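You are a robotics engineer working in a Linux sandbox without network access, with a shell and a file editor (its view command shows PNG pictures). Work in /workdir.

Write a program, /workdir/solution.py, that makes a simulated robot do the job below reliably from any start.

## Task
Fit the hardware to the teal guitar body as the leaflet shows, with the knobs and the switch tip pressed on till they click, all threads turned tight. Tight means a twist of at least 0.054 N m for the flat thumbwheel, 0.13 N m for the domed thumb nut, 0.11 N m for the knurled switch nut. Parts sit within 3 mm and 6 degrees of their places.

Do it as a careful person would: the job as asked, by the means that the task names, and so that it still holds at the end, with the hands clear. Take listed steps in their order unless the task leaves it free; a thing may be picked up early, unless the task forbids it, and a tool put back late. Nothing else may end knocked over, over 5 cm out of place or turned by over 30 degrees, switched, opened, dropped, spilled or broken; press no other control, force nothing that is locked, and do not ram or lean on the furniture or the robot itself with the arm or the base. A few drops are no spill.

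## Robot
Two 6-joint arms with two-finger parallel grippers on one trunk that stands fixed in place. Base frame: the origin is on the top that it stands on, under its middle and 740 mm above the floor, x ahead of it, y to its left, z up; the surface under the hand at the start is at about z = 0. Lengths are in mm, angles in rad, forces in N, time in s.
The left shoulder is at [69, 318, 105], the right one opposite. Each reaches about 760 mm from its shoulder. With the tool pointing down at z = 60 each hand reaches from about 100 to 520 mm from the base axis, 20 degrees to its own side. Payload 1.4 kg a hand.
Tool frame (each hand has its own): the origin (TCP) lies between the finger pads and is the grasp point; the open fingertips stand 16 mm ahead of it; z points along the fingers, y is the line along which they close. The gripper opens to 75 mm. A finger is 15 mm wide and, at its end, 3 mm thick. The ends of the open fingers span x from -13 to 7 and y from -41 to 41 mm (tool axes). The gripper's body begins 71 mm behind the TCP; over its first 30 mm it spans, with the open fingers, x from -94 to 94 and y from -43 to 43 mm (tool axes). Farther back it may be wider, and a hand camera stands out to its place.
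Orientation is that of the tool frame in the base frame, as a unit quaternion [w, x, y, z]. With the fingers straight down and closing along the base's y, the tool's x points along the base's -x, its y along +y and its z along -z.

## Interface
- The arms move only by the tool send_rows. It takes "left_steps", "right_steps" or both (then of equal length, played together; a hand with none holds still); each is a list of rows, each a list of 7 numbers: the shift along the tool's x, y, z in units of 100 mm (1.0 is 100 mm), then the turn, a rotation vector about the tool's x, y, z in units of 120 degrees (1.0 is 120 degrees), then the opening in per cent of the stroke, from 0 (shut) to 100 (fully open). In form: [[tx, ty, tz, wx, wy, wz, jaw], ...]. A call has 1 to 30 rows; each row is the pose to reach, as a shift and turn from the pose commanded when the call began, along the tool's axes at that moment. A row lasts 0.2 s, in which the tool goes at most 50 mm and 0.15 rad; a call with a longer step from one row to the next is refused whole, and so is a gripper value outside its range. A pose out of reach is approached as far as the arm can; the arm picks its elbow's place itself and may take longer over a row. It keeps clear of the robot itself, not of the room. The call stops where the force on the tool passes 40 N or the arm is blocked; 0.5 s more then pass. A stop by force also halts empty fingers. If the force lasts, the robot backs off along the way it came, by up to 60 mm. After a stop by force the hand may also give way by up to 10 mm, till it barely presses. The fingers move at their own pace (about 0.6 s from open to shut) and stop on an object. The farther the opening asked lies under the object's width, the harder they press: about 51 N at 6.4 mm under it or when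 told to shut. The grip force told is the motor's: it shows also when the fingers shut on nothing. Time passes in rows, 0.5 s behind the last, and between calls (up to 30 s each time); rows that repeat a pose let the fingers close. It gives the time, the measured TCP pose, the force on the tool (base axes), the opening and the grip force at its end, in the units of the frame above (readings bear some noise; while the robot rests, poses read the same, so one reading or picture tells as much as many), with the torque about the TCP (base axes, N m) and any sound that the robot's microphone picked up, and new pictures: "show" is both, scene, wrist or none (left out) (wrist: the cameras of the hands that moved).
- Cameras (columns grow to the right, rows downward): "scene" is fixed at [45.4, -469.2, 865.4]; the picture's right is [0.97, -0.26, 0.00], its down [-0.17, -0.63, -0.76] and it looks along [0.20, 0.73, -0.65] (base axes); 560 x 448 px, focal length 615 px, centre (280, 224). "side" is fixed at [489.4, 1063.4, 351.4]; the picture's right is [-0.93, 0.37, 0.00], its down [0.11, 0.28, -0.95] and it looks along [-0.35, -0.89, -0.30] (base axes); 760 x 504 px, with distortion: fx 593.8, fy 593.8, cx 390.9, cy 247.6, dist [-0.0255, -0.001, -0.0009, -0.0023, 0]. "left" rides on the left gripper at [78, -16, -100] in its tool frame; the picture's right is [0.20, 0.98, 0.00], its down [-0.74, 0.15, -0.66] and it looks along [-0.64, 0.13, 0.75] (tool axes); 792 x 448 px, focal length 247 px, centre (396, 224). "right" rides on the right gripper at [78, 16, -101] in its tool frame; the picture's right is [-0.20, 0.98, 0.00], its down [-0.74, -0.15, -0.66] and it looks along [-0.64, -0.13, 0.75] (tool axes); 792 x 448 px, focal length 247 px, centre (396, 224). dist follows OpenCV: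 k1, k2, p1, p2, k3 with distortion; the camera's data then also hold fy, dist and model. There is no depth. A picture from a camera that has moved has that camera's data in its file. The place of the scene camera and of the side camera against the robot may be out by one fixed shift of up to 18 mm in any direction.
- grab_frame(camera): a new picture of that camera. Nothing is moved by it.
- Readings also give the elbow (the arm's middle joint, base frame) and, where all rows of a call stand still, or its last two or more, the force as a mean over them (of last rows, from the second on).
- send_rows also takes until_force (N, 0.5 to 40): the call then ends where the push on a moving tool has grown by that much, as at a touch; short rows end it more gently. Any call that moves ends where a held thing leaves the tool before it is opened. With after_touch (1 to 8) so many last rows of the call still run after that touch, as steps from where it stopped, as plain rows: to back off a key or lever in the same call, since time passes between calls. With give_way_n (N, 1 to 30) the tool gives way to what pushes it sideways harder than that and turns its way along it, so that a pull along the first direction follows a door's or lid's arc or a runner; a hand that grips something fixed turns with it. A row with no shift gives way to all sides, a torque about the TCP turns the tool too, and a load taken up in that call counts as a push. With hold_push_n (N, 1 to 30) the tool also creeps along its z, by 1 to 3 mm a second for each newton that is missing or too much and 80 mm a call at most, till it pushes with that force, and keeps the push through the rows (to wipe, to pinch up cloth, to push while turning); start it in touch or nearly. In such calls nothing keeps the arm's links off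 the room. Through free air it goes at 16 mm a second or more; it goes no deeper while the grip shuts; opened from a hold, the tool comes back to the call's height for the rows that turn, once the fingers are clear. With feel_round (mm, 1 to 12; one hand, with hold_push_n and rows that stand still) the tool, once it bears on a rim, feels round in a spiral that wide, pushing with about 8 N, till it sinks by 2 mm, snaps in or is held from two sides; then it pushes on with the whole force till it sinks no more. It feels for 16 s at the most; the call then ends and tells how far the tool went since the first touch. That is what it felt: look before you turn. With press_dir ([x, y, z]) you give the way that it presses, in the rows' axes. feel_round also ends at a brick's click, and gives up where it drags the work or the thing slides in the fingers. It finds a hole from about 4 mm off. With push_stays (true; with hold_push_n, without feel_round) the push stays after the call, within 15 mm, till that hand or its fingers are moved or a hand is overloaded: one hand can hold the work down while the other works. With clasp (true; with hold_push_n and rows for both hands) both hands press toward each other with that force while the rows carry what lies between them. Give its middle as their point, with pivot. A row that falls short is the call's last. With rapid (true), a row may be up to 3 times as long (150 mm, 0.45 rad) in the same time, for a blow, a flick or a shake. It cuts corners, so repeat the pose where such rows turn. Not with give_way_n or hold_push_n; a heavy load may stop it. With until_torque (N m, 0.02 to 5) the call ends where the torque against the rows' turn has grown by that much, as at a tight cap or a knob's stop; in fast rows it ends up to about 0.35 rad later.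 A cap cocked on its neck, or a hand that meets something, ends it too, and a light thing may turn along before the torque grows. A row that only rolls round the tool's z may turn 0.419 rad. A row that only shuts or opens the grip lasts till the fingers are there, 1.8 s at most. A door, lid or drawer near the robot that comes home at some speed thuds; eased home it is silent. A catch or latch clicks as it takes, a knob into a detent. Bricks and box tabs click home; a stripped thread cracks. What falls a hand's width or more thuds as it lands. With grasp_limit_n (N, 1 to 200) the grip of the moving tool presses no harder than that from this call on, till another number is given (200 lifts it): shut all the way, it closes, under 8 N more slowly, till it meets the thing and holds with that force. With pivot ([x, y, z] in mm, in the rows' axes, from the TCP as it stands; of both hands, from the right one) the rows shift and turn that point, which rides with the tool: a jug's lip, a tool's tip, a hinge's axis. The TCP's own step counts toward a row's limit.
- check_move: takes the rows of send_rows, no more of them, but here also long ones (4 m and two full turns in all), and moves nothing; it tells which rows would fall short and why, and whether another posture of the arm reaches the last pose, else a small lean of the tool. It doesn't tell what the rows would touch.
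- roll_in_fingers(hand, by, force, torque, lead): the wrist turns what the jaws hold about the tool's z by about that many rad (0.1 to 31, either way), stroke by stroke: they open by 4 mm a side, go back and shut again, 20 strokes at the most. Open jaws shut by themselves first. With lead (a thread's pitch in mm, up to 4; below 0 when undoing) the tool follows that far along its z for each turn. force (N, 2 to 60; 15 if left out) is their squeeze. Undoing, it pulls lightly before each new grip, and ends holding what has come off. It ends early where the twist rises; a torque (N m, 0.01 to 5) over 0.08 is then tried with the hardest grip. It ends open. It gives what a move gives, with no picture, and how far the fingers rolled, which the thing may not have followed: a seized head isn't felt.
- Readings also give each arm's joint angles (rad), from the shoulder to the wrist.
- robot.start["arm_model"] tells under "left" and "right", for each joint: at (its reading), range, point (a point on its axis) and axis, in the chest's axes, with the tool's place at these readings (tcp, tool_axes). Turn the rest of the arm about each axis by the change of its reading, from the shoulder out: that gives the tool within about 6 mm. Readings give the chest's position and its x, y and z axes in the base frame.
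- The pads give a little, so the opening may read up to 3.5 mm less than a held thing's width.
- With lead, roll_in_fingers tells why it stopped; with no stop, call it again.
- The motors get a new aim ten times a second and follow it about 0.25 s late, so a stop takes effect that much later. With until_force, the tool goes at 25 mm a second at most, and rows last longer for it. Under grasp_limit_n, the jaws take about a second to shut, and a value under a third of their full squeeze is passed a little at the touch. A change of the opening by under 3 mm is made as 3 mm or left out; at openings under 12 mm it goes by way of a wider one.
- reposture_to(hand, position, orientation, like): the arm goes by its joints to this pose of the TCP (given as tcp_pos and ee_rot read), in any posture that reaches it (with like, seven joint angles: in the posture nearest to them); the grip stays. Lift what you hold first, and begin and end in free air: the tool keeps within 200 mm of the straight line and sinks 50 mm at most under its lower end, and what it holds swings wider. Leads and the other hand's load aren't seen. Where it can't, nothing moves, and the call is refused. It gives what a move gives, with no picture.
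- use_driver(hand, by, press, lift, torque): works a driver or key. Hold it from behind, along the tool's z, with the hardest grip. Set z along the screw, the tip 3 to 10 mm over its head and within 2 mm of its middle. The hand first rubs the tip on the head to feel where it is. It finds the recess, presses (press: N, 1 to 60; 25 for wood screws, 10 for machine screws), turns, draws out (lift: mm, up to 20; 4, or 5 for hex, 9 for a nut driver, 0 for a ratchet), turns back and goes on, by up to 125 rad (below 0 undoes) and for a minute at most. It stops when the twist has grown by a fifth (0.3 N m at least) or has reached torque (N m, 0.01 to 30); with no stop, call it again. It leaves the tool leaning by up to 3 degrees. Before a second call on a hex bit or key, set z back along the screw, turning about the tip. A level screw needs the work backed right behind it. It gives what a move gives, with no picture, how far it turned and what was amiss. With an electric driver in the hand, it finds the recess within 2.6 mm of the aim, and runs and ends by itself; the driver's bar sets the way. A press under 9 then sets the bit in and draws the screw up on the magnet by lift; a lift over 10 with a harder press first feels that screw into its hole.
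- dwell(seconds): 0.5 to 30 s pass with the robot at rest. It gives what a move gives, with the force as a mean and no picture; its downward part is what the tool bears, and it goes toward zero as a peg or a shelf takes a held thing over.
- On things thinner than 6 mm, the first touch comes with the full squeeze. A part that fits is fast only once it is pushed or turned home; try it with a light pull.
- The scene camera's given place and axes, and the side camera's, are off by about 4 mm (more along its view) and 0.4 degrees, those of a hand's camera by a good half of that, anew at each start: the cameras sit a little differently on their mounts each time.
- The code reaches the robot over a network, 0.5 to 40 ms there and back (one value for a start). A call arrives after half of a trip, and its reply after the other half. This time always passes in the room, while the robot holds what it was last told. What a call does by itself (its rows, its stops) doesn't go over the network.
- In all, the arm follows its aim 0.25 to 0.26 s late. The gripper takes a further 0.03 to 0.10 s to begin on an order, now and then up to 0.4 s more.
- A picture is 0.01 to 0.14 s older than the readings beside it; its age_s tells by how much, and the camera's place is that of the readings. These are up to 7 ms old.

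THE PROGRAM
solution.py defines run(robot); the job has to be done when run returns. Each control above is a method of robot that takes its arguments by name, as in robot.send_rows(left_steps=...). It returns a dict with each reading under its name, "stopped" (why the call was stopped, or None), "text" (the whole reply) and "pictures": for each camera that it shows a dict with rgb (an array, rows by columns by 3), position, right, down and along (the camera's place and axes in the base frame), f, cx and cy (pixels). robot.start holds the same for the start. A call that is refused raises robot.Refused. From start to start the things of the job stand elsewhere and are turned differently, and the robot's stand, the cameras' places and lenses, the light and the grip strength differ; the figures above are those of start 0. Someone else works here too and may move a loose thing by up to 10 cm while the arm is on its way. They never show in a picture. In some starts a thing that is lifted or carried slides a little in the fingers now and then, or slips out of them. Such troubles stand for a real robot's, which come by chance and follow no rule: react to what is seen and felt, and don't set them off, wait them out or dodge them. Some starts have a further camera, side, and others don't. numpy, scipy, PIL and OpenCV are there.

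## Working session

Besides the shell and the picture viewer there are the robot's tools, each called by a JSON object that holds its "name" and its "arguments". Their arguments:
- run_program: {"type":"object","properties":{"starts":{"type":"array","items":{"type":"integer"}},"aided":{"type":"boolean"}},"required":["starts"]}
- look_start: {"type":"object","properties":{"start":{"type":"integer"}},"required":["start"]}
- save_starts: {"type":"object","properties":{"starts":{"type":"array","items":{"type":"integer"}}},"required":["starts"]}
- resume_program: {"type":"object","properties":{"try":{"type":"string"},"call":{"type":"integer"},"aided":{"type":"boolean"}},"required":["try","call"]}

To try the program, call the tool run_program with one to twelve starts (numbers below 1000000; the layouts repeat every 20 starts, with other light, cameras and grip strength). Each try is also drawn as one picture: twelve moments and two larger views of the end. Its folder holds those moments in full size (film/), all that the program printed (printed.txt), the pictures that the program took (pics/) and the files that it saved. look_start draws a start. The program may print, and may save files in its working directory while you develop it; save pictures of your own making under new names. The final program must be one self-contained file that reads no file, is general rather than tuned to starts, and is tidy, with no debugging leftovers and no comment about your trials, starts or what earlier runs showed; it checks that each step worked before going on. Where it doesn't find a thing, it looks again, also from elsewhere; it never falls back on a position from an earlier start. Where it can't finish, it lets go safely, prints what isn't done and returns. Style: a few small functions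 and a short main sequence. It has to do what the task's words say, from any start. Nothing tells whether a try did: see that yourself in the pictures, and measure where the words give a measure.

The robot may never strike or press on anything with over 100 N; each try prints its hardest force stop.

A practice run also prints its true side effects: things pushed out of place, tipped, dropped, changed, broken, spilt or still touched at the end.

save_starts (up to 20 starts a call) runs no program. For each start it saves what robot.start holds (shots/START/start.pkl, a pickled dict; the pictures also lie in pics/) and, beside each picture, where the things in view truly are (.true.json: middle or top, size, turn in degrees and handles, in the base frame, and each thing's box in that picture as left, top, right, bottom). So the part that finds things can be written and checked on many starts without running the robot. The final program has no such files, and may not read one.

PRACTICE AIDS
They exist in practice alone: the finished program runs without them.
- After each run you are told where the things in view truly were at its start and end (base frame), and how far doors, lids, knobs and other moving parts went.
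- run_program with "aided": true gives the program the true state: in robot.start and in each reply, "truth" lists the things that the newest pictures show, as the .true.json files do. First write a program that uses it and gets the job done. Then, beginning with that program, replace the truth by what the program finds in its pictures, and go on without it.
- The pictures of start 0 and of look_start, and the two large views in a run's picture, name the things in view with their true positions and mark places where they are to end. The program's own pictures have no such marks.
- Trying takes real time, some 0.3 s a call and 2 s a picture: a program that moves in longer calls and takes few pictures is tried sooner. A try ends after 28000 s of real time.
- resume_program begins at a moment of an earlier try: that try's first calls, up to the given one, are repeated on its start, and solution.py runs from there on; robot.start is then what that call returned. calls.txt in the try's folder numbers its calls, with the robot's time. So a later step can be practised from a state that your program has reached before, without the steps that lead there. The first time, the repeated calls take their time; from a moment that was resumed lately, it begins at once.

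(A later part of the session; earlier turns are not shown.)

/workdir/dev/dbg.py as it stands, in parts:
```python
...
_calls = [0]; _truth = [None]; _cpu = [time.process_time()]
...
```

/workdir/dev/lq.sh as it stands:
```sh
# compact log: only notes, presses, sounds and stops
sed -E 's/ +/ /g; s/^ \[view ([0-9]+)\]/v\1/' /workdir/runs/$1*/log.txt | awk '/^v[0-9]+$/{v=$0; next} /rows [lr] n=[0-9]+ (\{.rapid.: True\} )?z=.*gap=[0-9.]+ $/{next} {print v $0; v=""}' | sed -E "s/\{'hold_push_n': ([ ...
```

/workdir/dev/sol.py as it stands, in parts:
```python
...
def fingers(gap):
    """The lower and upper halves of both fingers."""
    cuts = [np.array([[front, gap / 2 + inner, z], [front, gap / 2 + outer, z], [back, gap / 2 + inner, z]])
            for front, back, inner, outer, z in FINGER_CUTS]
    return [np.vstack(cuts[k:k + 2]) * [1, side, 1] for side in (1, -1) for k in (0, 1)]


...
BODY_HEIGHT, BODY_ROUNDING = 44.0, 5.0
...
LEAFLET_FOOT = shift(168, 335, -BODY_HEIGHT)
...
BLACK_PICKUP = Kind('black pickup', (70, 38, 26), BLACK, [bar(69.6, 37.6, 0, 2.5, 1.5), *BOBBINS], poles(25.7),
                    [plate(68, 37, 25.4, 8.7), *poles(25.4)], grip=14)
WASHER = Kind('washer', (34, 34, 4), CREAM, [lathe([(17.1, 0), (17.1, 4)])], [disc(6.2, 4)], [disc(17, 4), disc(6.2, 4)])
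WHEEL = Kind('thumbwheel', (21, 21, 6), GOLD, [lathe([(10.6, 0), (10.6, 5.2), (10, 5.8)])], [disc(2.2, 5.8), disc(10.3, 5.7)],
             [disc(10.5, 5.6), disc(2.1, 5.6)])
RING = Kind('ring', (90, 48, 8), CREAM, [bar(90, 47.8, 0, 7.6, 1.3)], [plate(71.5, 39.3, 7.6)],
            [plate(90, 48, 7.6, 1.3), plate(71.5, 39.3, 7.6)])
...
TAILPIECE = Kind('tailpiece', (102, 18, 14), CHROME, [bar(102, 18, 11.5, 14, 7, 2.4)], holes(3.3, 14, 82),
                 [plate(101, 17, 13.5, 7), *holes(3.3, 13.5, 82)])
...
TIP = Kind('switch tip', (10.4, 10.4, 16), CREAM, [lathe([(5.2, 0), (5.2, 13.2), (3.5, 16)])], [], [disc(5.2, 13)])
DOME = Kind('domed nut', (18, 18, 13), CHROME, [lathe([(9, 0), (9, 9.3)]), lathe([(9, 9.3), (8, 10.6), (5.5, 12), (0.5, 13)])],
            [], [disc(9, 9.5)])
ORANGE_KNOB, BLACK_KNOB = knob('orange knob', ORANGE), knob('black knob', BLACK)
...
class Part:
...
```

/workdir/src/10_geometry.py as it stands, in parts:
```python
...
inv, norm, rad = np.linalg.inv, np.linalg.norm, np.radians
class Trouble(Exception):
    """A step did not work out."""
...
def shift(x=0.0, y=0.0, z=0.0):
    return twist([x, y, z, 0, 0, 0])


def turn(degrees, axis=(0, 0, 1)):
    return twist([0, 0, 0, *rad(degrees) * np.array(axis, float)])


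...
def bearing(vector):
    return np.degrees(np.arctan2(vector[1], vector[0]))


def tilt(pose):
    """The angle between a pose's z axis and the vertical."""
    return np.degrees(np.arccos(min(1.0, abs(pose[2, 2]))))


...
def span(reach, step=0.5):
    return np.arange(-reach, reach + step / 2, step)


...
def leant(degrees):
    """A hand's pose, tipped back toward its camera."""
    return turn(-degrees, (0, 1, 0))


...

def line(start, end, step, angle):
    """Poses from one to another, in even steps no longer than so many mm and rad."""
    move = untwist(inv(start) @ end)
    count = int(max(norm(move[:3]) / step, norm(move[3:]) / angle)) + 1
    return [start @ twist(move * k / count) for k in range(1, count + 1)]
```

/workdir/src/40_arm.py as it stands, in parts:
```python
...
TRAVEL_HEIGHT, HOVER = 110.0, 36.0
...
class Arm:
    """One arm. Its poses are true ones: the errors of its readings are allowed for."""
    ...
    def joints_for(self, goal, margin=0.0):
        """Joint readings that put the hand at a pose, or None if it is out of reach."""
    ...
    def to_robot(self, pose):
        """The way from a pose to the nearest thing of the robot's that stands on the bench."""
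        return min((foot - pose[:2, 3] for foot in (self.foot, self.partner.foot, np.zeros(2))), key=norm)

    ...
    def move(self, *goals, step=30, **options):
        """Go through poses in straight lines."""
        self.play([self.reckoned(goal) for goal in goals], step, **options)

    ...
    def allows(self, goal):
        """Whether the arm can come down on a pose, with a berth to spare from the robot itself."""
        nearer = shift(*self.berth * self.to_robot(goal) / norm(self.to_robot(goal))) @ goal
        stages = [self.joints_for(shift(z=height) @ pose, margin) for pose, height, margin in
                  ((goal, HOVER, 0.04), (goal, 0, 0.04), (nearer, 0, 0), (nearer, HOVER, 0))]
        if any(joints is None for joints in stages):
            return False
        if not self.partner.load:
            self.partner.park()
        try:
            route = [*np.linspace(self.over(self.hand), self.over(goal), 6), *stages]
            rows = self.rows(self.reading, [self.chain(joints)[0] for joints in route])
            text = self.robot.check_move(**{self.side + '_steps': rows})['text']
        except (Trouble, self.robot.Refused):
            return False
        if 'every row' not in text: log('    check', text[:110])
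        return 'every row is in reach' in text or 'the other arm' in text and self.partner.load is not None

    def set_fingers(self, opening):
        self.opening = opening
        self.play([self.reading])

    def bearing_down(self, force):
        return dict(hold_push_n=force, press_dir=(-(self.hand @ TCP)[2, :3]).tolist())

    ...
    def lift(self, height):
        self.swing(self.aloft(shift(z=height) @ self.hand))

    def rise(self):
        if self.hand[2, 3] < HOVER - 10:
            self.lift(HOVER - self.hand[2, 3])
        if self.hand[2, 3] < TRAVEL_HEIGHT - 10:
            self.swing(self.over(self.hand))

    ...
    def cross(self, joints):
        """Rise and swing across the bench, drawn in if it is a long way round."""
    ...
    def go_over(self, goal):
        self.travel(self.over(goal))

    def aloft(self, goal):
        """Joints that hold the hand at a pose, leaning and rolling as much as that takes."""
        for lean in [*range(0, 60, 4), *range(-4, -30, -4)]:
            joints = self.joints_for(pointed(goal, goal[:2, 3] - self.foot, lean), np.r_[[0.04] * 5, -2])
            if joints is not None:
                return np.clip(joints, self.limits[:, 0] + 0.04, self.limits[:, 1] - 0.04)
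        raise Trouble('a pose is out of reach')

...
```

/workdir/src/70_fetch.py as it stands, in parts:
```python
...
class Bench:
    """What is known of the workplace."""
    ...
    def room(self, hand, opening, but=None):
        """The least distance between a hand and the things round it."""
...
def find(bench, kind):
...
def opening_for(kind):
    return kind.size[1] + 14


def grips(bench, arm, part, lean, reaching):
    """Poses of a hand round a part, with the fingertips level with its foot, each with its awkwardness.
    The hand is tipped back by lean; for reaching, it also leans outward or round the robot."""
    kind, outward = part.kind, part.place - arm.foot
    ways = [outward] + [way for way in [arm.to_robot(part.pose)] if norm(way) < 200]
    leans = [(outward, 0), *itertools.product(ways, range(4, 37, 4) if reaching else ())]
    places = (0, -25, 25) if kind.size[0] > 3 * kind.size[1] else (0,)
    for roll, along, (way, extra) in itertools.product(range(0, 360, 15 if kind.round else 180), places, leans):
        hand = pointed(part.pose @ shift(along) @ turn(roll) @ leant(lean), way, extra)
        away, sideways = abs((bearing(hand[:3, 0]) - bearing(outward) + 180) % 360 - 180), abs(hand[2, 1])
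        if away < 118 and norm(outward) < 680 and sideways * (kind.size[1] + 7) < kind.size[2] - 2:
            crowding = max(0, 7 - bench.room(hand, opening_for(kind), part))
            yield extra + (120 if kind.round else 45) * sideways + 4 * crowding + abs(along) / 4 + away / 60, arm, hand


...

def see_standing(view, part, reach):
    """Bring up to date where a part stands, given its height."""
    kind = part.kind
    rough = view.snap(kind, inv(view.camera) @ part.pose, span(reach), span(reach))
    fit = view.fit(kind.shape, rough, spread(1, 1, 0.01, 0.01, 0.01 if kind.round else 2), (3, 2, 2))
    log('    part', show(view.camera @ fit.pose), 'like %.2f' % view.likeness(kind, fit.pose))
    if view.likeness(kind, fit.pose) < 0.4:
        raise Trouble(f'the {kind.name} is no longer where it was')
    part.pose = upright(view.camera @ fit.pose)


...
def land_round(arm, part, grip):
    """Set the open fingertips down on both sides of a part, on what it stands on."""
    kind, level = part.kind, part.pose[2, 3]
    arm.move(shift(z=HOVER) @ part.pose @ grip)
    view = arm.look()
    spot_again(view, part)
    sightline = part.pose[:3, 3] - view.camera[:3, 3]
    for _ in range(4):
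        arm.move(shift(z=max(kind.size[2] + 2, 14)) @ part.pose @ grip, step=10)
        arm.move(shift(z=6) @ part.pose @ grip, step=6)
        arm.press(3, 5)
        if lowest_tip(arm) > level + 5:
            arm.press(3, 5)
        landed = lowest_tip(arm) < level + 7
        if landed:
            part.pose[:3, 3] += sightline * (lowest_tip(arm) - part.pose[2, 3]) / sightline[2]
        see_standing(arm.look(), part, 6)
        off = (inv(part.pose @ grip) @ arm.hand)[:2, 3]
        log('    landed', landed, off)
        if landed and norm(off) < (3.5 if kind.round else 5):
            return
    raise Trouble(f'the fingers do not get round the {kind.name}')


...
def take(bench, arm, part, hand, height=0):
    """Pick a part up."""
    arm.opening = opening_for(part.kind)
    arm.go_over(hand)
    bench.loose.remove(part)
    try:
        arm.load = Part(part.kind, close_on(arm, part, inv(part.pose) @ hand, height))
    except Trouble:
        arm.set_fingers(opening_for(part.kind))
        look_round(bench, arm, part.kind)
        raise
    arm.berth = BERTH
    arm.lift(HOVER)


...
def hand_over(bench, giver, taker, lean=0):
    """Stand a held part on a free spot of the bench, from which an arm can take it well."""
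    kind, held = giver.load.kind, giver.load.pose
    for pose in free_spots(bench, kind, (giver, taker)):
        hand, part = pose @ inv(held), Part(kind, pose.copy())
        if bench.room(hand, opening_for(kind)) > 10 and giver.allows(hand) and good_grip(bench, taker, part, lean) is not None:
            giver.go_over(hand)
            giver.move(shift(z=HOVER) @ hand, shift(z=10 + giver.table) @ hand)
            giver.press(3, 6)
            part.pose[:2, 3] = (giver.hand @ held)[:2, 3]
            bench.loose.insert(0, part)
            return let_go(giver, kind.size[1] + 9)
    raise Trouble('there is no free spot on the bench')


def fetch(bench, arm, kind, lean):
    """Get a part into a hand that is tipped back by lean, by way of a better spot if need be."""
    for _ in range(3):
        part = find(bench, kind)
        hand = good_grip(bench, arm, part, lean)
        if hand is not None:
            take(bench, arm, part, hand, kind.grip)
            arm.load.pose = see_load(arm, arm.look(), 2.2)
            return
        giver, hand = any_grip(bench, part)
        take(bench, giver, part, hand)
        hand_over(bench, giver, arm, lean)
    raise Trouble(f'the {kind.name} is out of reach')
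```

```bash
cd /workdir; cp -r src src_v6; cd dev; cat sub.py; python3 - <<'P'
import re
def sub(f, a, b):
    s=open('../src/'+f).read(); assert s.count(a)==1,(f,a,s.count(a)); open('../src/'+f,'w').write(s.replace(a,b))
sub('10_geometry.py','''def line(start''','''def poised(hand, height):
    """A hand's pose, raised a little and then drawn back along its fingers."""
    return shift(z=6) @ hand @ shift(z=height - 6)


def line(start''')
sub('40_arm.py','''        stages = [self.joints_for(shift(z=height) @ pose, margin) for pose, height, margin in
                  ((goal, HOVER, 0.04), (goal, 0, 0.04), (nearer, 0, 0), (nearer, HOVER, 0))]
        if any(joints is None for joints in stages):
            return False
''','''        stages = []
        for pose, margin in ((poised(goal, HOVER), 0.04), (goal, 0.04), (nearer, 0), (poised(nearer, HOVER), 0)):
            stages.append(self.joints_for(pose, margin))
            if stages[-1] is None:
                return False
''')
sub('40_arm.py','''self.aloft(shift(z=height) @ self.hand)''','''self.aloft(poised(self.hand, height))''')
s=open('../src/70_fetch.py').read()
a=s.index('def grips('); b=s.index('def see_standing')
s=s[:a]+'''def grips(bench, arm, part, leans):
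    """Poses of a hand round a part, with a fingertip level with its foot, each with its awkwardness.
    The hand is tipped back and aside by one of some pairs of angles."""
    kind, outward, opening = part.kind, part.place - arm.foot, opening_for(part.kind)
    places = (0, -25, 25) if kind.size[0] > 3 * kind.size[1] else (0,)
    for roll, along, (back, aside) in itertools.product(range(0, 360, 15 if kind.round else 180), places, leans):
        sideways = abs(np.sin(rad(aside)))
        hand = part.pose @ shift(along, 0, sideways * opening / 2) @ turn(roll) @ turn(aside, (1, 0, 0)) @ leant(back)
        away = abs((bearing(hand[:3, 0]) - bearing(outward) + 180) % 360 - 180)
        if away < 118 and norm(outward) < 680 and sideways * (kind.size[1] + 7) < kind.size[2] - 2:
            crowding = max(0, 7 - bench.room(hand, opening, part))
            yield (120 if kind.round else 45) * sideways + 4 * crowding + abs(along) / 4 + away / 60, hand


def good_grip(bench, arm, part, lean):
    """The best pose of a hand, tipped back by lean, for taking a part; or None."""
    choices = sorted(grips(bench, arm, part, [(lean, 0)]), key=lambda choice: choice[0])
    return next((hand for cost, hand in choices if cost < 18 and arm.allows(hand)), None)


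def any_grip(bench, part):
    """An arm that gets at a part, with its fingers pointing outward or in under the robot; and the pose of its hand."""
    choices = []
    for arm in bench.arms:
        way = arm.to_robot(part.pose) if norm(part.place - arm.foot) < 400 else part.place - arm.foot
        choices += [(cost + tilt(hand), arm, hand) for cost, hand in
                    grips(bench, arm, part, itertools.product(span(36, 6), span(24, 6))) if hand[:2, 2] @ way <= 0]
    for _, arm, hand in sorted(choices, key=lambda choice: choice[0]):
        if arm.allows(hand):
            return arm, hand
    bench.loose.remove(part)
    raise Trouble(f'the {part.kind.name} is out of reach')


'''+s[b:]
open('../src/70_fetch.py','w').write(s)
sub('70_fetch.py','''    arm.move(shift(z=HOVER) @ part.pose @ grip)
''','''    arm.move(poised(part.pose @ grip, HOVER))
''')
sub('70_fetch.py','''        arm.move(shift(z=max(kind.size[2] + 2, 14)) @ part.pose @ grip, step=10)
        arm.move(shift(z=6) @ part.pose @ grip, step=6)
''','''        arm.move(poised(part.pose @ grip, max(kind.size[2] + 2, 14)), step=10)
        arm.move(poised(part.pose @ grip, 6), step=6)
''')
sub('70_fetch.py','''giver.move(shift(z=HOVER) @ hand, shift(z=10 + giver.table) @ hand)''','''giver.move(poised(hand, HOVER), shift(z=10 + giver.table) @ hand)''')
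P
cat > e_grip.py <<'P'
def run(robot):
    arms = [Arm(robot, 'left'), Arm(robot, 'right')]; arms[0].partner, arms[1].partner = arms[::-1]
    body = shift(345, 163, BODY_HEIGHT); bench = Bench(arms, body, body @ LEAFLET_FOOT)
    global log
    real = log
    def log(*a):
        if 'check' not in a[0]: real(*a)
    arms[0].cross(arms[0].aloft(shift(*arms[0].foot, TRAVEL_HEIGHT) @ turn(0) @ shift(260)))
    for mode in ('open', 'rows', 'real'):
      cases = [(TIP, 102, 239, 0), (WASHER, 150, 300, 0)]
      if mode == 'real': cases += [(BLACK_PICKUP, 130, 228, y) for y in (0, 45, 90, 135)] + [(BLACK_PICKUP, 150, 215, 10), (TIP, 84, -26, 0), (TIP, 70, -50, 0), (TIP, 110, 191, 0), (ORANGE_KNOB, 153, 307, 0), (DOME, 141, 359, 0), (WHEEL, 135, 330, 0), (RING, 170, 300, 80), (TAILPIECE, 500, 700, 20), (TAILPIECE, 490, 690, -40), (TIP, 105, 300, 0), (TIP, 110, 370, 0)]
      for kind, x, y, yaw in cases:
        for arm in arms:
            if mode == 'rows': arm.opening = opening_for(kind)
            if mode == 'real': arm.set_fingers(opening_for(kind))
        part = Part(kind, shift(x, y) @ turn(yaw)); bench.loose = [part]; n, t = _calls[0], time.process_time()
        try:
            arm, hand = any_grip(bench, part)
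            log(mode, kind.name, x, y, yaw, arm.side, 'roll %.0f pitch %.0f side %.0f' % (bearing(hand[:3, 0]) - bearing(part.place - arm.foot), np.degrees(np.arcsin(hand[2, 0])), np.degrees(np.arcsin(hand[2, 1]))), 'calls', _calls[0] - n, 'cpu %.1f' % (time.process_time() - t))
        except Trouble as e: log(mode, kind.name, x, y, yaw, e, _calls[0] - n, 'cpu %.1f' % (time.process_time() - t))
P
python3 build.py dbg.py e_grip.py
```

```text
def sub(p,*pairs):
    p='/workdir/src/'+p if '/' not in p else p
    s=open(p).read()
    for a,b in pairs:
        assert s.count(a)==1,(p,a,s.count(a))
        s=s.replace(a,b)
    open(p,'w').write(s)
```

{"name": "run_program", "arguments": {"starts": [75]}}

```text
start 75: the program ran to its end; ended at 371 s after 5224 calls; force stops 0; side effects: none; picture: runs/032_start75/film.png
truly, at the start (base frame, mm): open black pickup middle [216.0, 445.0, 13.0], turned -5.0 degrees; cream pickup ring middle [380.0, 416.0, 4.0], turned -1.0 degrees; covered gold pickup middle [311.0, 434.0, 13.0], turned 8.0 degrees; cream pickup ring middle [459.0, 418.0, 4.0], turned -17.0 degrees; saddle bridge middle [422.0, 577.0, 7.0], turned 8.0 degrees; tailpiece middle [483.0, 598.0, 7.0], turned 28.0 degrees; jack plate middle [377.0, 621.0, 9.0], turned -90.0 degrees; cream switch washer middle [290.0, 536.0, 2.0], turned -86.0 degrees; flat thumbwheel middle [150.0, 646.0, 3.0], turned -87.0 degrees; domed thumb nut middle [274.0, 629.0, 7.0], turned -90.0 degrees; flat thumbwheel middle [272.0, 586.0, 3.0], turned -79.0 degrees; domed thumb nut middle [160.0, 566.0, 7.0], turned -104.0 degrees; black knob middle [376.0, 558.0, 8.0], turned -112.0 degrees; black knob middle [321.0, 591.0, 8.0], turned -115.0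 degrees; orange knob middle [114.0, 424.0, 8.0], turned -118.0 degrees; orange knob middle [242.0, 527.0, 8.0], turned -108.0 degrees
truly, at the end (base frame, mm): open black pickup middle [216.0, 445.0, 13.0], turned -5.0 degrees; cream pickup ring middle [380.0, 416.0, 4.0], turned -1.0 degrees; covered gold pickup middle [311.0, 434.0, 13.0], turned 8.0 degrees; cream pickup ring middle [459.0, 418.0, 4.0], turned -17.0 degrees; saddle bridge middle [422.0, 577.0, 7.0], turned 8.0 degrees; tailpiece middle [483.0, 598.0, 7.0], turned 28.0 degrees; jack plate middle [377.0, 621.0, 9.0], turned -90.0 degrees; cream switch washer middle [290.0, 536.0, 2.0], turned -86.0 degrees; flat thumbwheel middle [150.0, 646.0, 3.0], turned -87.0 degrees; domed thumb nut middle [274.0, 629.0, 7.0], turned -90.0 degrees; flat thumbwheel middle [272.0, 586.0, 3.0], turned -79.0 degrees; domed thumb nut middle [160.0, 566.0, 7.0], turned -104.0 degrees; black knob middle [376.0, 558.0, 8.0], turned -112.0 degrees; black knob middle [321.0, 591.0, 8.0], turned -115.0 degrees; orange knob middle [114.0, 424.0, 8.0], turned -118.0 degrees; orange knob middle [242.0, 527.0, 8.0], turned -108.0 degrees
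```

```bash
cd /workdir; grep -v '^  ' runs/032_start75/log.txt
```

```text
open switch tip 102 239 0 left roll 51 pitch -22 side 24 calls 0 cpu 53.1
open washer 150 300 0 left roll 30 pitch -18 side 0 calls 0 cpu 3.5
rows switch tip 102 239 0 left roll 51 pitch -22 side 24 calls 0 cpu 56.4
rows washer 150 300 0 left roll 30 pitch -18 side 0 calls 0 cpu 3.5
real switch tip 102 239 0 left roll 55 pitch -36 side 0 calls 0 cpu 69.5
real washer 150 300 0 left roll 45 pitch -12 side 0 calls 0 cpu 2.7
real black pickup 130 228 0 left roll 46 pitch -6 side 6 calls 0 cpu 0.6
real black pickup 130 228 45 left roll 93 pitch -5 side 24 calls 0 cpu 6.0
real black pickup 130 228 90 the black pickup is out of reach 0 cpu 5.7
real black pickup 130 228 135 left roll 9 pitch -23 side 18 calls 0 cpu 1.8
real black pickup 150 215 10 left roll 53 pitch 0 side 0 calls 0 cpu 0.2
real switch tip 84 -26 0 left roll 26 pitch 0 side 0 calls 0 cpu 1.8
real switch tip 70 -50 0 left roll 13 pitch 0 side 0 calls 0 cpu 1.5
real switch tip 110 191 0 left roll 35 pitch 0 side 0 calls 0 cpu 1.7
real orange knob 153 307 0 left roll 41 pitch -12 side 0 calls 0 cpu 3.8
real domed nut 141 359 0 left roll 24 pitch -18 side 0 calls 0 cpu 4.8
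real thumbwheel 135 330 0 left roll 38 pitch -30 side 0 calls 0 cpu 11.3
real ring 170 300 80 left roll 83 pitch -24 side 6 calls 0 cpu 0.6
real tailpiece 500 700 20 left roll -22 pitch 30 side 0 calls 0 cpu 1.0
real tailpiece 490 690 -40 left roll -82 pitch 0 side 18 calls 0 cpu 3.0
real switch tip 105 300 0 the switch tip is out of reach 0 cpu 67.7
real switch tip 110 370 0 left roll -58 pitch -18 side -12 calls 0 cpu 23.3
```

```bash
cd /workdir/dev; python3 - <<'P'
from sub import sub
sub('40_arm.py',('''    def bearing_down''','''    def get_ready(self, opening):
        self.rise()
        self.set_fingers(opening)

    def bearing_down'''))
sub('70_fetch.py',('''    for arm in bench.arms:
        way = arm''','''    for arm in bench.arms:
        arm.get_ready(opening_for(part.kind))
        way = arm'''),
('''    bench.loose.remove(part)
    raise Trouble(f'the {part.kind.name} is out of reach')''','''    bench.loose.remove(part)
    bench.arms[0].berth /= 2
    raise Trouble(f'the {part.kind.name} is out of reach')'''),
('''        part = find(bench, kind)
''','''        part = find(bench, kind)
        arm.get_ready(opening_for(kind))
'''),
('''    arm.opening = opening_for(part.kind)
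    arm.go_over(hand)
''','''    arm.go_over(hand)
'''))
P
python3 build.py dbg.py e_mech.py; cat e_mech.py | head
```

```text
_run = run
def run(robot):
    try: _run(Spy(robot))
    except Exception: log(traceback.format_exc()); print('CRASH')
```

{"name": "run_program", "arguments": {"starts": [95,83,94,93]}}

```text
start 95: the program ran to its end; ended at 853 s after 1406 calls; force stops 0; side effects: none; picture: runs/033_start95/film.png
truly, at the start (base frame, mm): open black pickup middle [216.0, 445.0, 13.0], turned -5.0 degrees; cream pickup ring middle [380.0, 416.0, 4.0], turned -1.0 degrees; covered gold pickup middle [311.0, 434.0, 13.0], turned 8.0 degrees; cream pickup ring middle [459.0, 418.0, 4.0], turned -17.0 degrees; saddle bridge middle [422.0, 577.0, 7.0], turned 8.0 degrees; tailpiece middle [483.0, 598.0, 7.0], turned 28.0 degrees; jack plate middle [377.0, 621.0, 9.0], turned -90.0 degrees; cream switch washer middle [290.0, 536.0, 2.0], turned -86.0 degrees; flat thumbwheel middle [150.0, 646.0, 3.0], turned -87.0 degrees; domed thumb nut middle [274.0, 629.0, 7.0], turned -90.0 degrees; flat thumbwheel middle [272.0, 586.0, 3.0], turned -79.0 degrees; domed thumb nut middle [160.0, 566.0, 7.0], turned -104.0 degrees; black knob middle [376.0, 558.0, 8.0], turned -112.0 degrees; black knob middle [321.0, 591.0, 8.0], turned -115.0 degrees; orange knob middle [114.0, 424.0, 8.0], turned -118.0 degrees; orange knob middle [242.0, 527.0, 8.0], turned -108.0 degrees
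truly, at the end (base frame, mm): open black pickup middle [345.0, 88.0, 42.0], turned -90.0 degrees; cream pickup ring middle [346.0, 88.0, 47.0], turned -90.0 degrees; covered gold pickup middle [345.0, 165.0, 42.0], turned -90.0 degrees; cream pickup ring middle [345.0, 165.0, 47.0], turned -90.0 degrees; saddle bridge middle [346.0, 211.0, 58.0], turned -90.0 degrees; tailpiece middle [346.0, 253.0, 50.0], turned -90.0 degrees; jack plate middle [268.0, 133.0, 40.0], turned 89.0 degrees; cream switch washer middle [418.0, 74.0, 45.0], turned -52.0 degrees; flat thumbwheel middle [382.0, 211.0, 48.0], turned 102.0 degrees; domed thumb nut middle [274.0, 629.0, 7.0], turned -90.0 degrees; flat thumbwheel middle [308.0, 211.0, 48.0], turned 137.0 degrees; domed thumb nut middle [160.0, 566.0, 7.0], turned -104.0 degrees; black knob middle [376.0, 558.0, 8.0], turned -112.0 degrees; black knob middle [321.0, 591.0, 8.0], turned -115.0 degrees; orange knob middle [114.0, 424.0, 8.0], turned -118.0 degrees; orange knob middle [242.0, 527.0, 8.0], turned -108.0 degrees
Stopped because the switch tip was not found. Not fitted: switch tip, domed nut, domed nut, orange knob, orange knob, black knob, black knob

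start 83: the program ran to its end; ended at 1327 s after 1296 calls; force stops 1, the hardest at 40 N; side effects: none; picture: runs/033_start83/film.png
truly, at the start (base frame, mm): open black pickup middle [142.0, 220.0, 13.0], turned -34.0 degrees; cream pickup ring middle [322.0, 298.0, 4.0], turned -11.0 degrees; covered gold pickup middle [234.0, 330.0, 13.0], turned 13.0 degrees; cream pickup ring middle [439.0, 328.0, 4.0], turned 15.0 degrees; saddle bridge middle [433.0, 458.0, 7.0], turned -9.0 degrees; tailpiece middle [511.0, 465.0, 7.0], turned -11.0 degrees; jack plate middle [367.0, 492.0, 9.0], turned -95.0 degrees; cream switch washer middle [322.0, 395.0, 2.0], turned -92.0 degrees; flat thumbwheel middle [266.0, 466.0, 3.0], turned -73.0 degrees; domed thumb nut middle [160.0, 531.0, 7.0], turned -57.0 degrees; flat thumbwheel middle [122.0, 448.0, 3.0], turned -66.0 degrees; domed thumb nut middle [141.0, 359.0, 7.0], turned -73.0 degrees; black knob middle [386.0, 549.0, 8.0], turned -85.0 degrees; black knob middle [322.0, 507.0, 8.0], turned -89.0 degrees; orange knob middle [153.0, 307.0, 8.0], turned -80.0 degrees; orange knob middle [167.0, 416.0, 8.0], turned -72.0 degrees
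truly, at the end (base frame, mm): open black pickup middle [345.0, -12.0, 42.0], turned -90.0 degrees; cream pickup ring middle [345.0, -11.0, 47.0], turned 90.0 degrees; covered gold pickup middle [345.0, 65.0, 42.0], turned -90.0 degrees; cream pickup ring middle [345.0, 64.0, 47.0], turned 90.0 degrees; saddle bridge middle [345.0, 111.0, 58.0], turned -90.0 degrees; tailpiece middle [346.0, 153.0, 50.0], turned -90.0 degrees; jack plate middle [267.0, 32.0, 40.0], turned 88.0 degrees; cream switch washer middle [417.0, -25.0, 45.0], turned -47.0 degrees; flat thumbwheel middle [308.0, 110.0, 48.0], turned -38.0 degrees; domed thumb nut middle [304.0, 152.0, 63.0], turned -145.0 degrees; flat thumbwheel middle [382.0, 110.0, 48.0], turned -63.0 degrees; domed thumb nut middle [386.0, 152.0, 63.0], turned -32.0 degrees; black knob middle [263.0, 187.0, 52.0], turned -79.0 degrees; black knob middle [229.0, 149.0, 52.0], turned -92.0 degrees; orange knob middle [235.0, 91.0, 52.0], turned -156.0 degrees; orange knob middle [265.0, 123.0, 52.0], turned -74.0 degrees

start 94: the program ran to its end; ended at 1504 s after 1267 calls; force stops 0; side effects: none; picture: runs/033_start94/film.png
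truly, at the start (base frame, mm): open black pickup middle [125.0, 68.0, 13.0], turned -8.0 degrees; cream pickup ring middle [377.0, 118.0, 4.0], turned 5.0 degrees; covered gold pickup middle [230.0, 135.0, 13.0], turned -18.0 degrees; cream pickup ring middle [451.0, 132.0, 4.0], turned 2.0 degrees; saddle bridge middle [499.0, 271.0, 7.0], turned 5.0 degrees; tailpiece middle [598.0, 269.0, 7.0], turned -5.0 degrees; jack plate middle [431.0, 321.0, 9.0], turned -65.0 degrees; cream switch washer middle [293.0, 205.0, 2.0], turned -87.0 degrees; flat thumbwheel middle [262.0, 267.0, 3.0], turned -88.0 degrees; domed thumb nut middle [358.0, 323.0, 7.0], turned -91.0 degrees; flat thumbwheel middle [214.0, 316.0, 3.0], turned -59.0 degrees; domed thumb nut middle [311.0, 143.0, 7.0], turned -121.0 degrees; black knob middle [264.0, 312.0, 8.0], turned -80.0 degrees; black knob middle [339.0, 270.0, 8.0], turned -53.0 degrees; orange knob middle [115.0, 153.0, 8.0], turned -57.0 degrees; orange knob middle [169.0, 227.0, 8.0], turned -77.0 degrees
truly, at the end (base frame, mm): open black pickup middle [346.0, -211.0, 42.0], turned -90.0 degrees; cream pickup ring middle [346.0, -136.0, 47.0], turned -90.0 degrees; covered gold pickup middle [345.0, -135.0, 42.0], turned -90.0 degrees; cream pickup ring middle [346.0, -211.0, 47.0], turned -90.0 degrees; saddle bridge middle [346.0, -89.0, 58.0], turned -90.0 degrees; tailpiece middle [345.0, -48.0, 50.0], turned -90.0 degrees; jack plate middle [267.0, -167.0, 40.0], turned -91.0 degrees; cream switch washer middle [418.0, -225.0, 45.0], turned -4.0 degrees; flat thumbwheel middle [308.0, -89.0, 48.0], turned 123.0 degrees; domed thumb nut middle [386.0, -47.0, 63.0], turned -117.0 degrees; flat thumbwheel middle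 [382.0, -89.0, 48.0], turned -169.0 degrees; domed thumb nut middle [304.0, -47.0, 63.0], turned -97.0 degrees; black knob middle [229.0, -51.0, 52.0], turned -56.0 degrees; black knob middle [263.0, -13.0, 52.0], turned -10.0 degrees; orange knob middle [235.0, -109.0, 52.0], turned 26.0 degrees; orange knob middle [265.0, -77.0, 52.0], turned 117.0 degrees

start 93: the program ran to its end; ended at 1719 s after 12093 calls; force stops 1, the hardest at 40 N; side effects: none; picture: runs/033_start93/film.png
truly, at the start (base frame, mm): open black pickup middle [148.0, 227.0, 13.0], turned 12.0 degrees; cream pickup ring middle [377.0, 322.0, 4.0], turned -11.0 degrees; covered gold pickup middle [261.0, 321.0, 13.0], turned 0.0 degrees; cream pickup ring middle [474.0, 318.0, 4.0], turned -1.0 degrees; saddle bridge middle [476.0, 449.0, 7.0], turned -19.0 degrees; tailpiece middle [591.0, 473.0, 7.0], turned 10.0 degrees; jack plate middle [369.0, 520.0, 9.0], turned -85.0 degrees; cream switch washer middle [301.0, 425.0, 2.0], turned -92.0 degrees; flat thumbwheel middle [147.0, 397.0, 3.0], turned -101.0 degrees; domed thumb nut middle [261.0, 511.0, 7.0], turned -60.0 degrees; flat thumbwheel middle [178.0, 471.0, 3.0], turned -75.0 degrees; domed thumb nut middle [313.0, 367.0, 7.0], turned -75.0 degrees; black knob middle [423.0, 522.0, 8.0], turned -119.0 degrees; black knob middle [310.0, 503.0, 8.0], turned -104.0 degrees; orange knob middle [171.0, 319.0, 8.0], turned -87.0 degrees; orange knob middle [240.0, 419.0, 8.0], turned -100.0 degrees
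truly, at the end (base frame, mm): open black pickup middle [344.0, -11.0, 42.0], turned -90.0 degrees; cream pickup ring middle [345.0, 66.0, 47.0], turned -89.0 degrees; covered gold pickup middle [344.0, 66.0, 42.0], turned -90.0 degrees; cream pickup ring middle [344.0, -11.0, 47.0], turned 90.0 degrees; saddle bridge middle [344.0, 112.0, 58.0], turned -90.0 degrees; tailpiece middle [344.0, 154.0, 50.0], turned 90.0 degrees; jack plate middle [266.0, 33.0, 40.0], turned 90.0 degrees; cream switch washer middle [417.0, -25.0, 45.0], turned 108.0 degrees; flat thumbwheel middle [308.0, 111.0, 48.0], turned -31.0 degrees; domed thumb nut middle [261.0, 511.0, 7.0], turned -60.0 degrees; flat thumbwheel middle [382.0, 111.0, 48.0], turned 143.0 degrees; domed thumb nut middle [313.0, 367.0, 7.0], turned -75.0 degrees; black knob middle [423.0, 522.0, 8.0], turned -119.0 degrees; black knob middle [310.0, 503.0, 8.0], turned -104.0 degrees; orange knob middle [171.0, 319.0, 8.0], turned -87.0 degrees; orange knob middle [240.0, 419.0, 8.0], turned -100.0 degrees
Stopped because the switch tip is out of reach. Not fitted: switch tip, domed nut, domed nut, orange knob, orange knob, black knob, black knob
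```

```bash
cd /workdir; for s in 95 83 94 93; do echo "== $s"; bash dev/sm.sh 033_start$s | cut -c1-700; done
```

```text
== 95

35:57 0 jack plate l0 . AT(-0.7 -0.6 -0.2) AT(-0.4 0.1 -8.3) sits 0.93@-11.5 
67:96 1 gold pickup l0 . AT(1.2 0.0 -7.1) sits 0.93@-12.4 
92:128 2 black pickup l0 . AT(0.4 -0.6 -5.7) sits 0.84@-13.5 
117:160 3 washer l0 . AT(0.1 0.1 3.4) sits 0.79@0.3 
141:189 4 thumbwheel l0 . AT(0.6 -0.3 15.1) tight@1085 sits 0.76@2.5 
193:251 5 thumbwheel l0 . AT(0.3 -0.3 14.9) tight@1087 sits 0.79@2.2 
246:314 6 ring l0 . AT(0.6 0.2 4.6) sits 0.94@0.9 
270:343 7 ring l0 . AT(0.6 -0.6 4.8) sits 0.94@0.8 
294:372 8 switch nut l0 . AT(0.6 0.1 9.1) pull(9.23>9.36) tight@2079 sits 0.81@4.6 
369:464 9 tailpiece l0 . . AT(0.2 0.1 13.0) sits 0.87@1.4 
398:517 10 bridge l0 . AT(0.9 -0.1 15.2) sits 0.84@9.0 
422:546 11 switch tip l0 . noland [1188 the robot is in the way of its left hand] l0
== 83

36:57 0 jack plate l0 . AT(-0.8 0.5 -0.4) AT(-0.3 0.1 -7.8) sits 0.95@-13.7 
70:98 1 gold pickup l0 v40 dropped [(array([267.49, 385.07, 0.89, 0. , 0. , 100.56]), np.float64(0.94)), (array([269.31, 37 [73 the gold pickup is no longer where it was] l0 . [85 the gold pickup slid in the fingers] l0 . AT(0.5 0.5 -7.7) sits 0.96@-11.9 
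111:166 2 black pickup r0 . . AT(0.3 0.7 -5.8) sits 0.87@-13.3 
194:275 3 washer r0 . . AT(0.2 -0.0 4.9) sits 0.84@-0.6 
223:329 4 thumbwheel l0 . AT(-0.1 0.3 14.7) tight@1087 sits 0.76@2.4 
274:391 5 thumbwheel l0 . AT(-0.2 0.2 15.1) tight@1087 sits 0.74@2.3 
332:461 6 ring l0 . AT(-0.5 0.1 2.3) sits 0.93@0.6 
356:491 7 ring r0 . . AT(0.3 0.3 3.3) sits 0.97@0.5 
385:545 8 switch nut r12.0 . . AT(-0.1 1.5 9.7) pull(9.19>9.19) [444 the right hand stopped in row 1 (right hand): the force on t] r12.0 sits 0.91@7.0 tight@726 sits 0.84@5.2 
481:683 9 tailpiece l0 . . AT(-0.9 0.6 12.1) sits 0.88@1.7 
512:738 10 bridge l0 . AT(-0.6 0.5 14.8) sits 0.83@9.0 
536:768 11 switch tip r0 . . AT(-0.0 -0.4 23.4) snap sits 0.75@16.7 
578:828 12 domed nut l0 . AT(0.5 -0.1 20.4) pull(19.47>19.53) tight@2062 sits 0.84@15.5 
651:919 13 domed nut l0 . . AT(0.6 -0.2 20.5) pull(19.77>19.84) tight@2068 sits 0.80@15.3 
801:1101 14 orange knob l0 . . AT(0.4 0.4 3.7) snap sits 0.97@2.5 
876:1193 15 orange knob l0 . AT(0.1 -0.2 3.9) snap sits 0.97@1.7 
909:1228 16 black knob l0 . AT(0.0 -0.6 6.6) snap sits 0.91@1.2 
942:1262 17 black knob l0 . AT(-0.1 0.4 5.4) snap sits 0.92@1.8
== 94

37:59 0 jack plate r0 . . AT(0.5 -0.1 -0.8) AT(1.8 -2.1 0.3) AT(0.7 0.0 -0.8) AT(0.4 -0.1 -0.8) AT(0.5 -1.6 0.2) AT(-0.0 0.1 -8.8) sits 0.97@-10.8 
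106:158 1 gold pickup r0 . . AT(1.5 0.2 -6.0) sits 0.95@-11.8 
137:214 2 black pickup r0 . AT(0.6 0.5 -7.7) sits 0.87@-12.3 
162:246 3 washer r0 . . AT(0.3 0.2 3.2) sits 0.84@0.6 
191:300 4 thumbwheel l0 . AT(-0.8 -0.6 13.9) tight@1088 sits 0.81@2.2 
250:372 5 thumbwheel r0 . . AT(1.6 0.3 23.6) AT(-0.1 0.7 18.4) tight@1088 sits 0.68@2.9 
323:473 6 ring r0 . . AT(1.5 -0.4 13.7) AT(1.0 -0.5 2.8) sits 0.96@1.5 
362:537 7 ring r0 . . AT(1.2 0.2 2.7) sits 0.96@1.0 
392:591 8 switch nut r0 . . AT(0.2 0.1 10.1) pull(9.6>9.93) tight@2063 sits 0.89@5.0 
470:705 9 tailpiece r0 . . AT(0.2 1.0 17.8) sits 0.85@1.6 
505:768 10 bridge r0 . . AT(0.6 0.6 19.1) sits 0.82@8.8 
534:822 11 switch tip r0 . . AT(-0.0 0.5 23.7) snap sits 0.92@17.0 
592:900 12 domed nut l0 . AT(-0.1 0.0 20.5) pull(19.66>19.66) tight@2080 sits 0.85@15.5 
670:998 13 domed nut r0 . . AT(0.6 -0.4 20.7) pull(20.09>20.14) tight@2068 sits 0.83@15.3 
749:1112 14 orange knob l0 . AT(-0.7 -1.1 12.4) AT(-0.6 -0.1 6.6) snap sits 0.94@1.3 
791:1158 15 orange knob l0 . AT(0.7 -0.8 6.8) snap sits 0.95@1.5 
828:1196 16 black knob l0 . AT(-0.2 -1.1 7.7) snap sits 0.85@0.7 
863:1232 17 black knob l0 . AT(0.4 0.3 3.3) snap sits 0.85@1.9
== 93

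37:56 0 jack plate l0 . AT(-0.5 -0.1 0.4) AT(0.6 0.8 -9.1) sits 0.96@-14.0 
69:96 1 gold pickup l0 . AT(0.6 0.5 -6.9) sits 0.95@-12.2 
94:128 2 black pickup r0 . . AT(0.3 0.5 -5.2) sits 0.83@-12.6 
126:185 3 washer r0 . . AT(0.2 0.2 4.1) sits 0.84@4.0 sits 0.89@1.0 
158:242 4 thumbwheel l0 . [171 the thumbwheel slid in the fingers] l0 . AT(0.5 -1.8 23.5) AT(-0.5 0.1 14.1) tight@1086 sits 0.78@2.3 
229:337 5 thumbwheel l0 . [240 the thumbwheel slid in the fingers] l0 . [252 the thumbwheel slid in the fingers] l0 . AT(-0.2 0.6 15.2) tight@1084 sits 0.75@2.1 
306:449 6 ring l0 . AT(-0.6 1.6 1.9) sits 0.94@1.2 
328:477 7 ring r0 . . AT(-0.3 0.7 4.0) sits 0.97@0.5 
357:530 8 switch nut r12.0 . . AT(-0.1 1.0 10.2) pull(9.68>9.77) tight@2053 sits 0.88@5.1 
435:644 9 tailpiece l0 . . AT(0.9 0.2 14.8) sits 0.85@2.6 
465:699 10 bridge l0 . AT(0.2 0.3 15.7) sits 0.82@8.3 
489:728 11 switch tip r0 [2047 the switch tip is out of reach] r0 . v185 dropped [(array([247.5 , 83.38, 44.2 , 0. , 0. , 0. ]), np.float64(0.68))] v186 dropped [(array([247.5 , 83.38, 44.2 , 0. , 0. , 0. ]), np.float64(0.68))] v187 dropped [(array([247.5 , 83.38, 44.2 , 0. , 0. , 0. ]), np.float64(0.68)), (array([108.79, 193. [3090 the robot is in the way of its left hand] r0 v188 dropped [] v189 dropped [] v190 dropped [(array([109.1 , 192.53, 1.51, 0. , 0. , 0.03]), np.float64(0.93))] [4520 the left hand stopped in row 4 (left hand): the force on the] r0 [6068 the switch tip is out of reach] r0 . v206 dropped [] v207 dropped [] v208 dropped [(array([108.62, 193.52, 1.5 , 0. , 0. , 0.01]),
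```

```bash
cd /workdir; grep -v check /tmp/033_start95.txt | sed -n '420,470p' | cut -c1-260; grep -n "CHECKPOINT 546" -A700 runs/033_start95/log.txt | grep -v check | head -60 | cut -c1-250
```

```text
 sits [[ 0.84 0.84 0.84 0.76 0.7 0.67 0.62 0.39]
 [ 7.59 8.13 8.98 12.3 15.46 19.3 21.98 24.68]]
CHECKPOINT 546 11 switch tip 
 arm left 0
 cpu 1.0
 cpu 0.8
v146 spot [ 99.43 239.26 3.1 0.02 -0.01 -0.02] score 0.94 moved [-0.36 -0.39] 0
 #1313 t=753.7 rows l n=5 push3 z=27.8 Fz=5.7 gap=23.0 
 #1314 t=755.3 rows l n=5 push3 z=27.8 Fz=4.8 gap=23.0 
v147 part [ 99.17 238.21 3.21 0. -0. -77.85] like 0.89
 landed False [-0.67 1.14]
 #1318 t=758.6 rows l n=5 push3 z=27.8 Fz=10.1 gap=24.8 left hand out of reach, approached as far as the arm can: row 2 (row 2: the arm would meet the robot's body; short
 #1320 t=760.7 rows l n=1 z=29.6 Fz=5.7 gap=74.6 left hand out of reach, approached as far as the arm can: row 1 (row 1: the arm would meet the robot's body; short by 13.
TROUBLE the robot is in the way of its left hand
 arm left 0
891:CHECKPOINT 546 11 switch tip 
892-    arm left 0
893-  #547 t=674.6 rows l n=1  z=125.2 Fz=-1.6 gap=23.2 
894-  #548 t=675.4 rows l n=1  z=125.2 Fz=-0.3 gap=23.2 
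911-  #565 t=677.2 rows l n=1  z=125.3 Fz=-0.3 gap=23.2 
912-  cpu 1.0
913-  #566 t=679.1 rows r n=1  z=125.3 Fz=-0.4 gap=23.8 
914-  cpu 0.8
1023-  #675 t=692.5 rows l n=7  z=124.7 Fz=0.6 gap=23.2 
```

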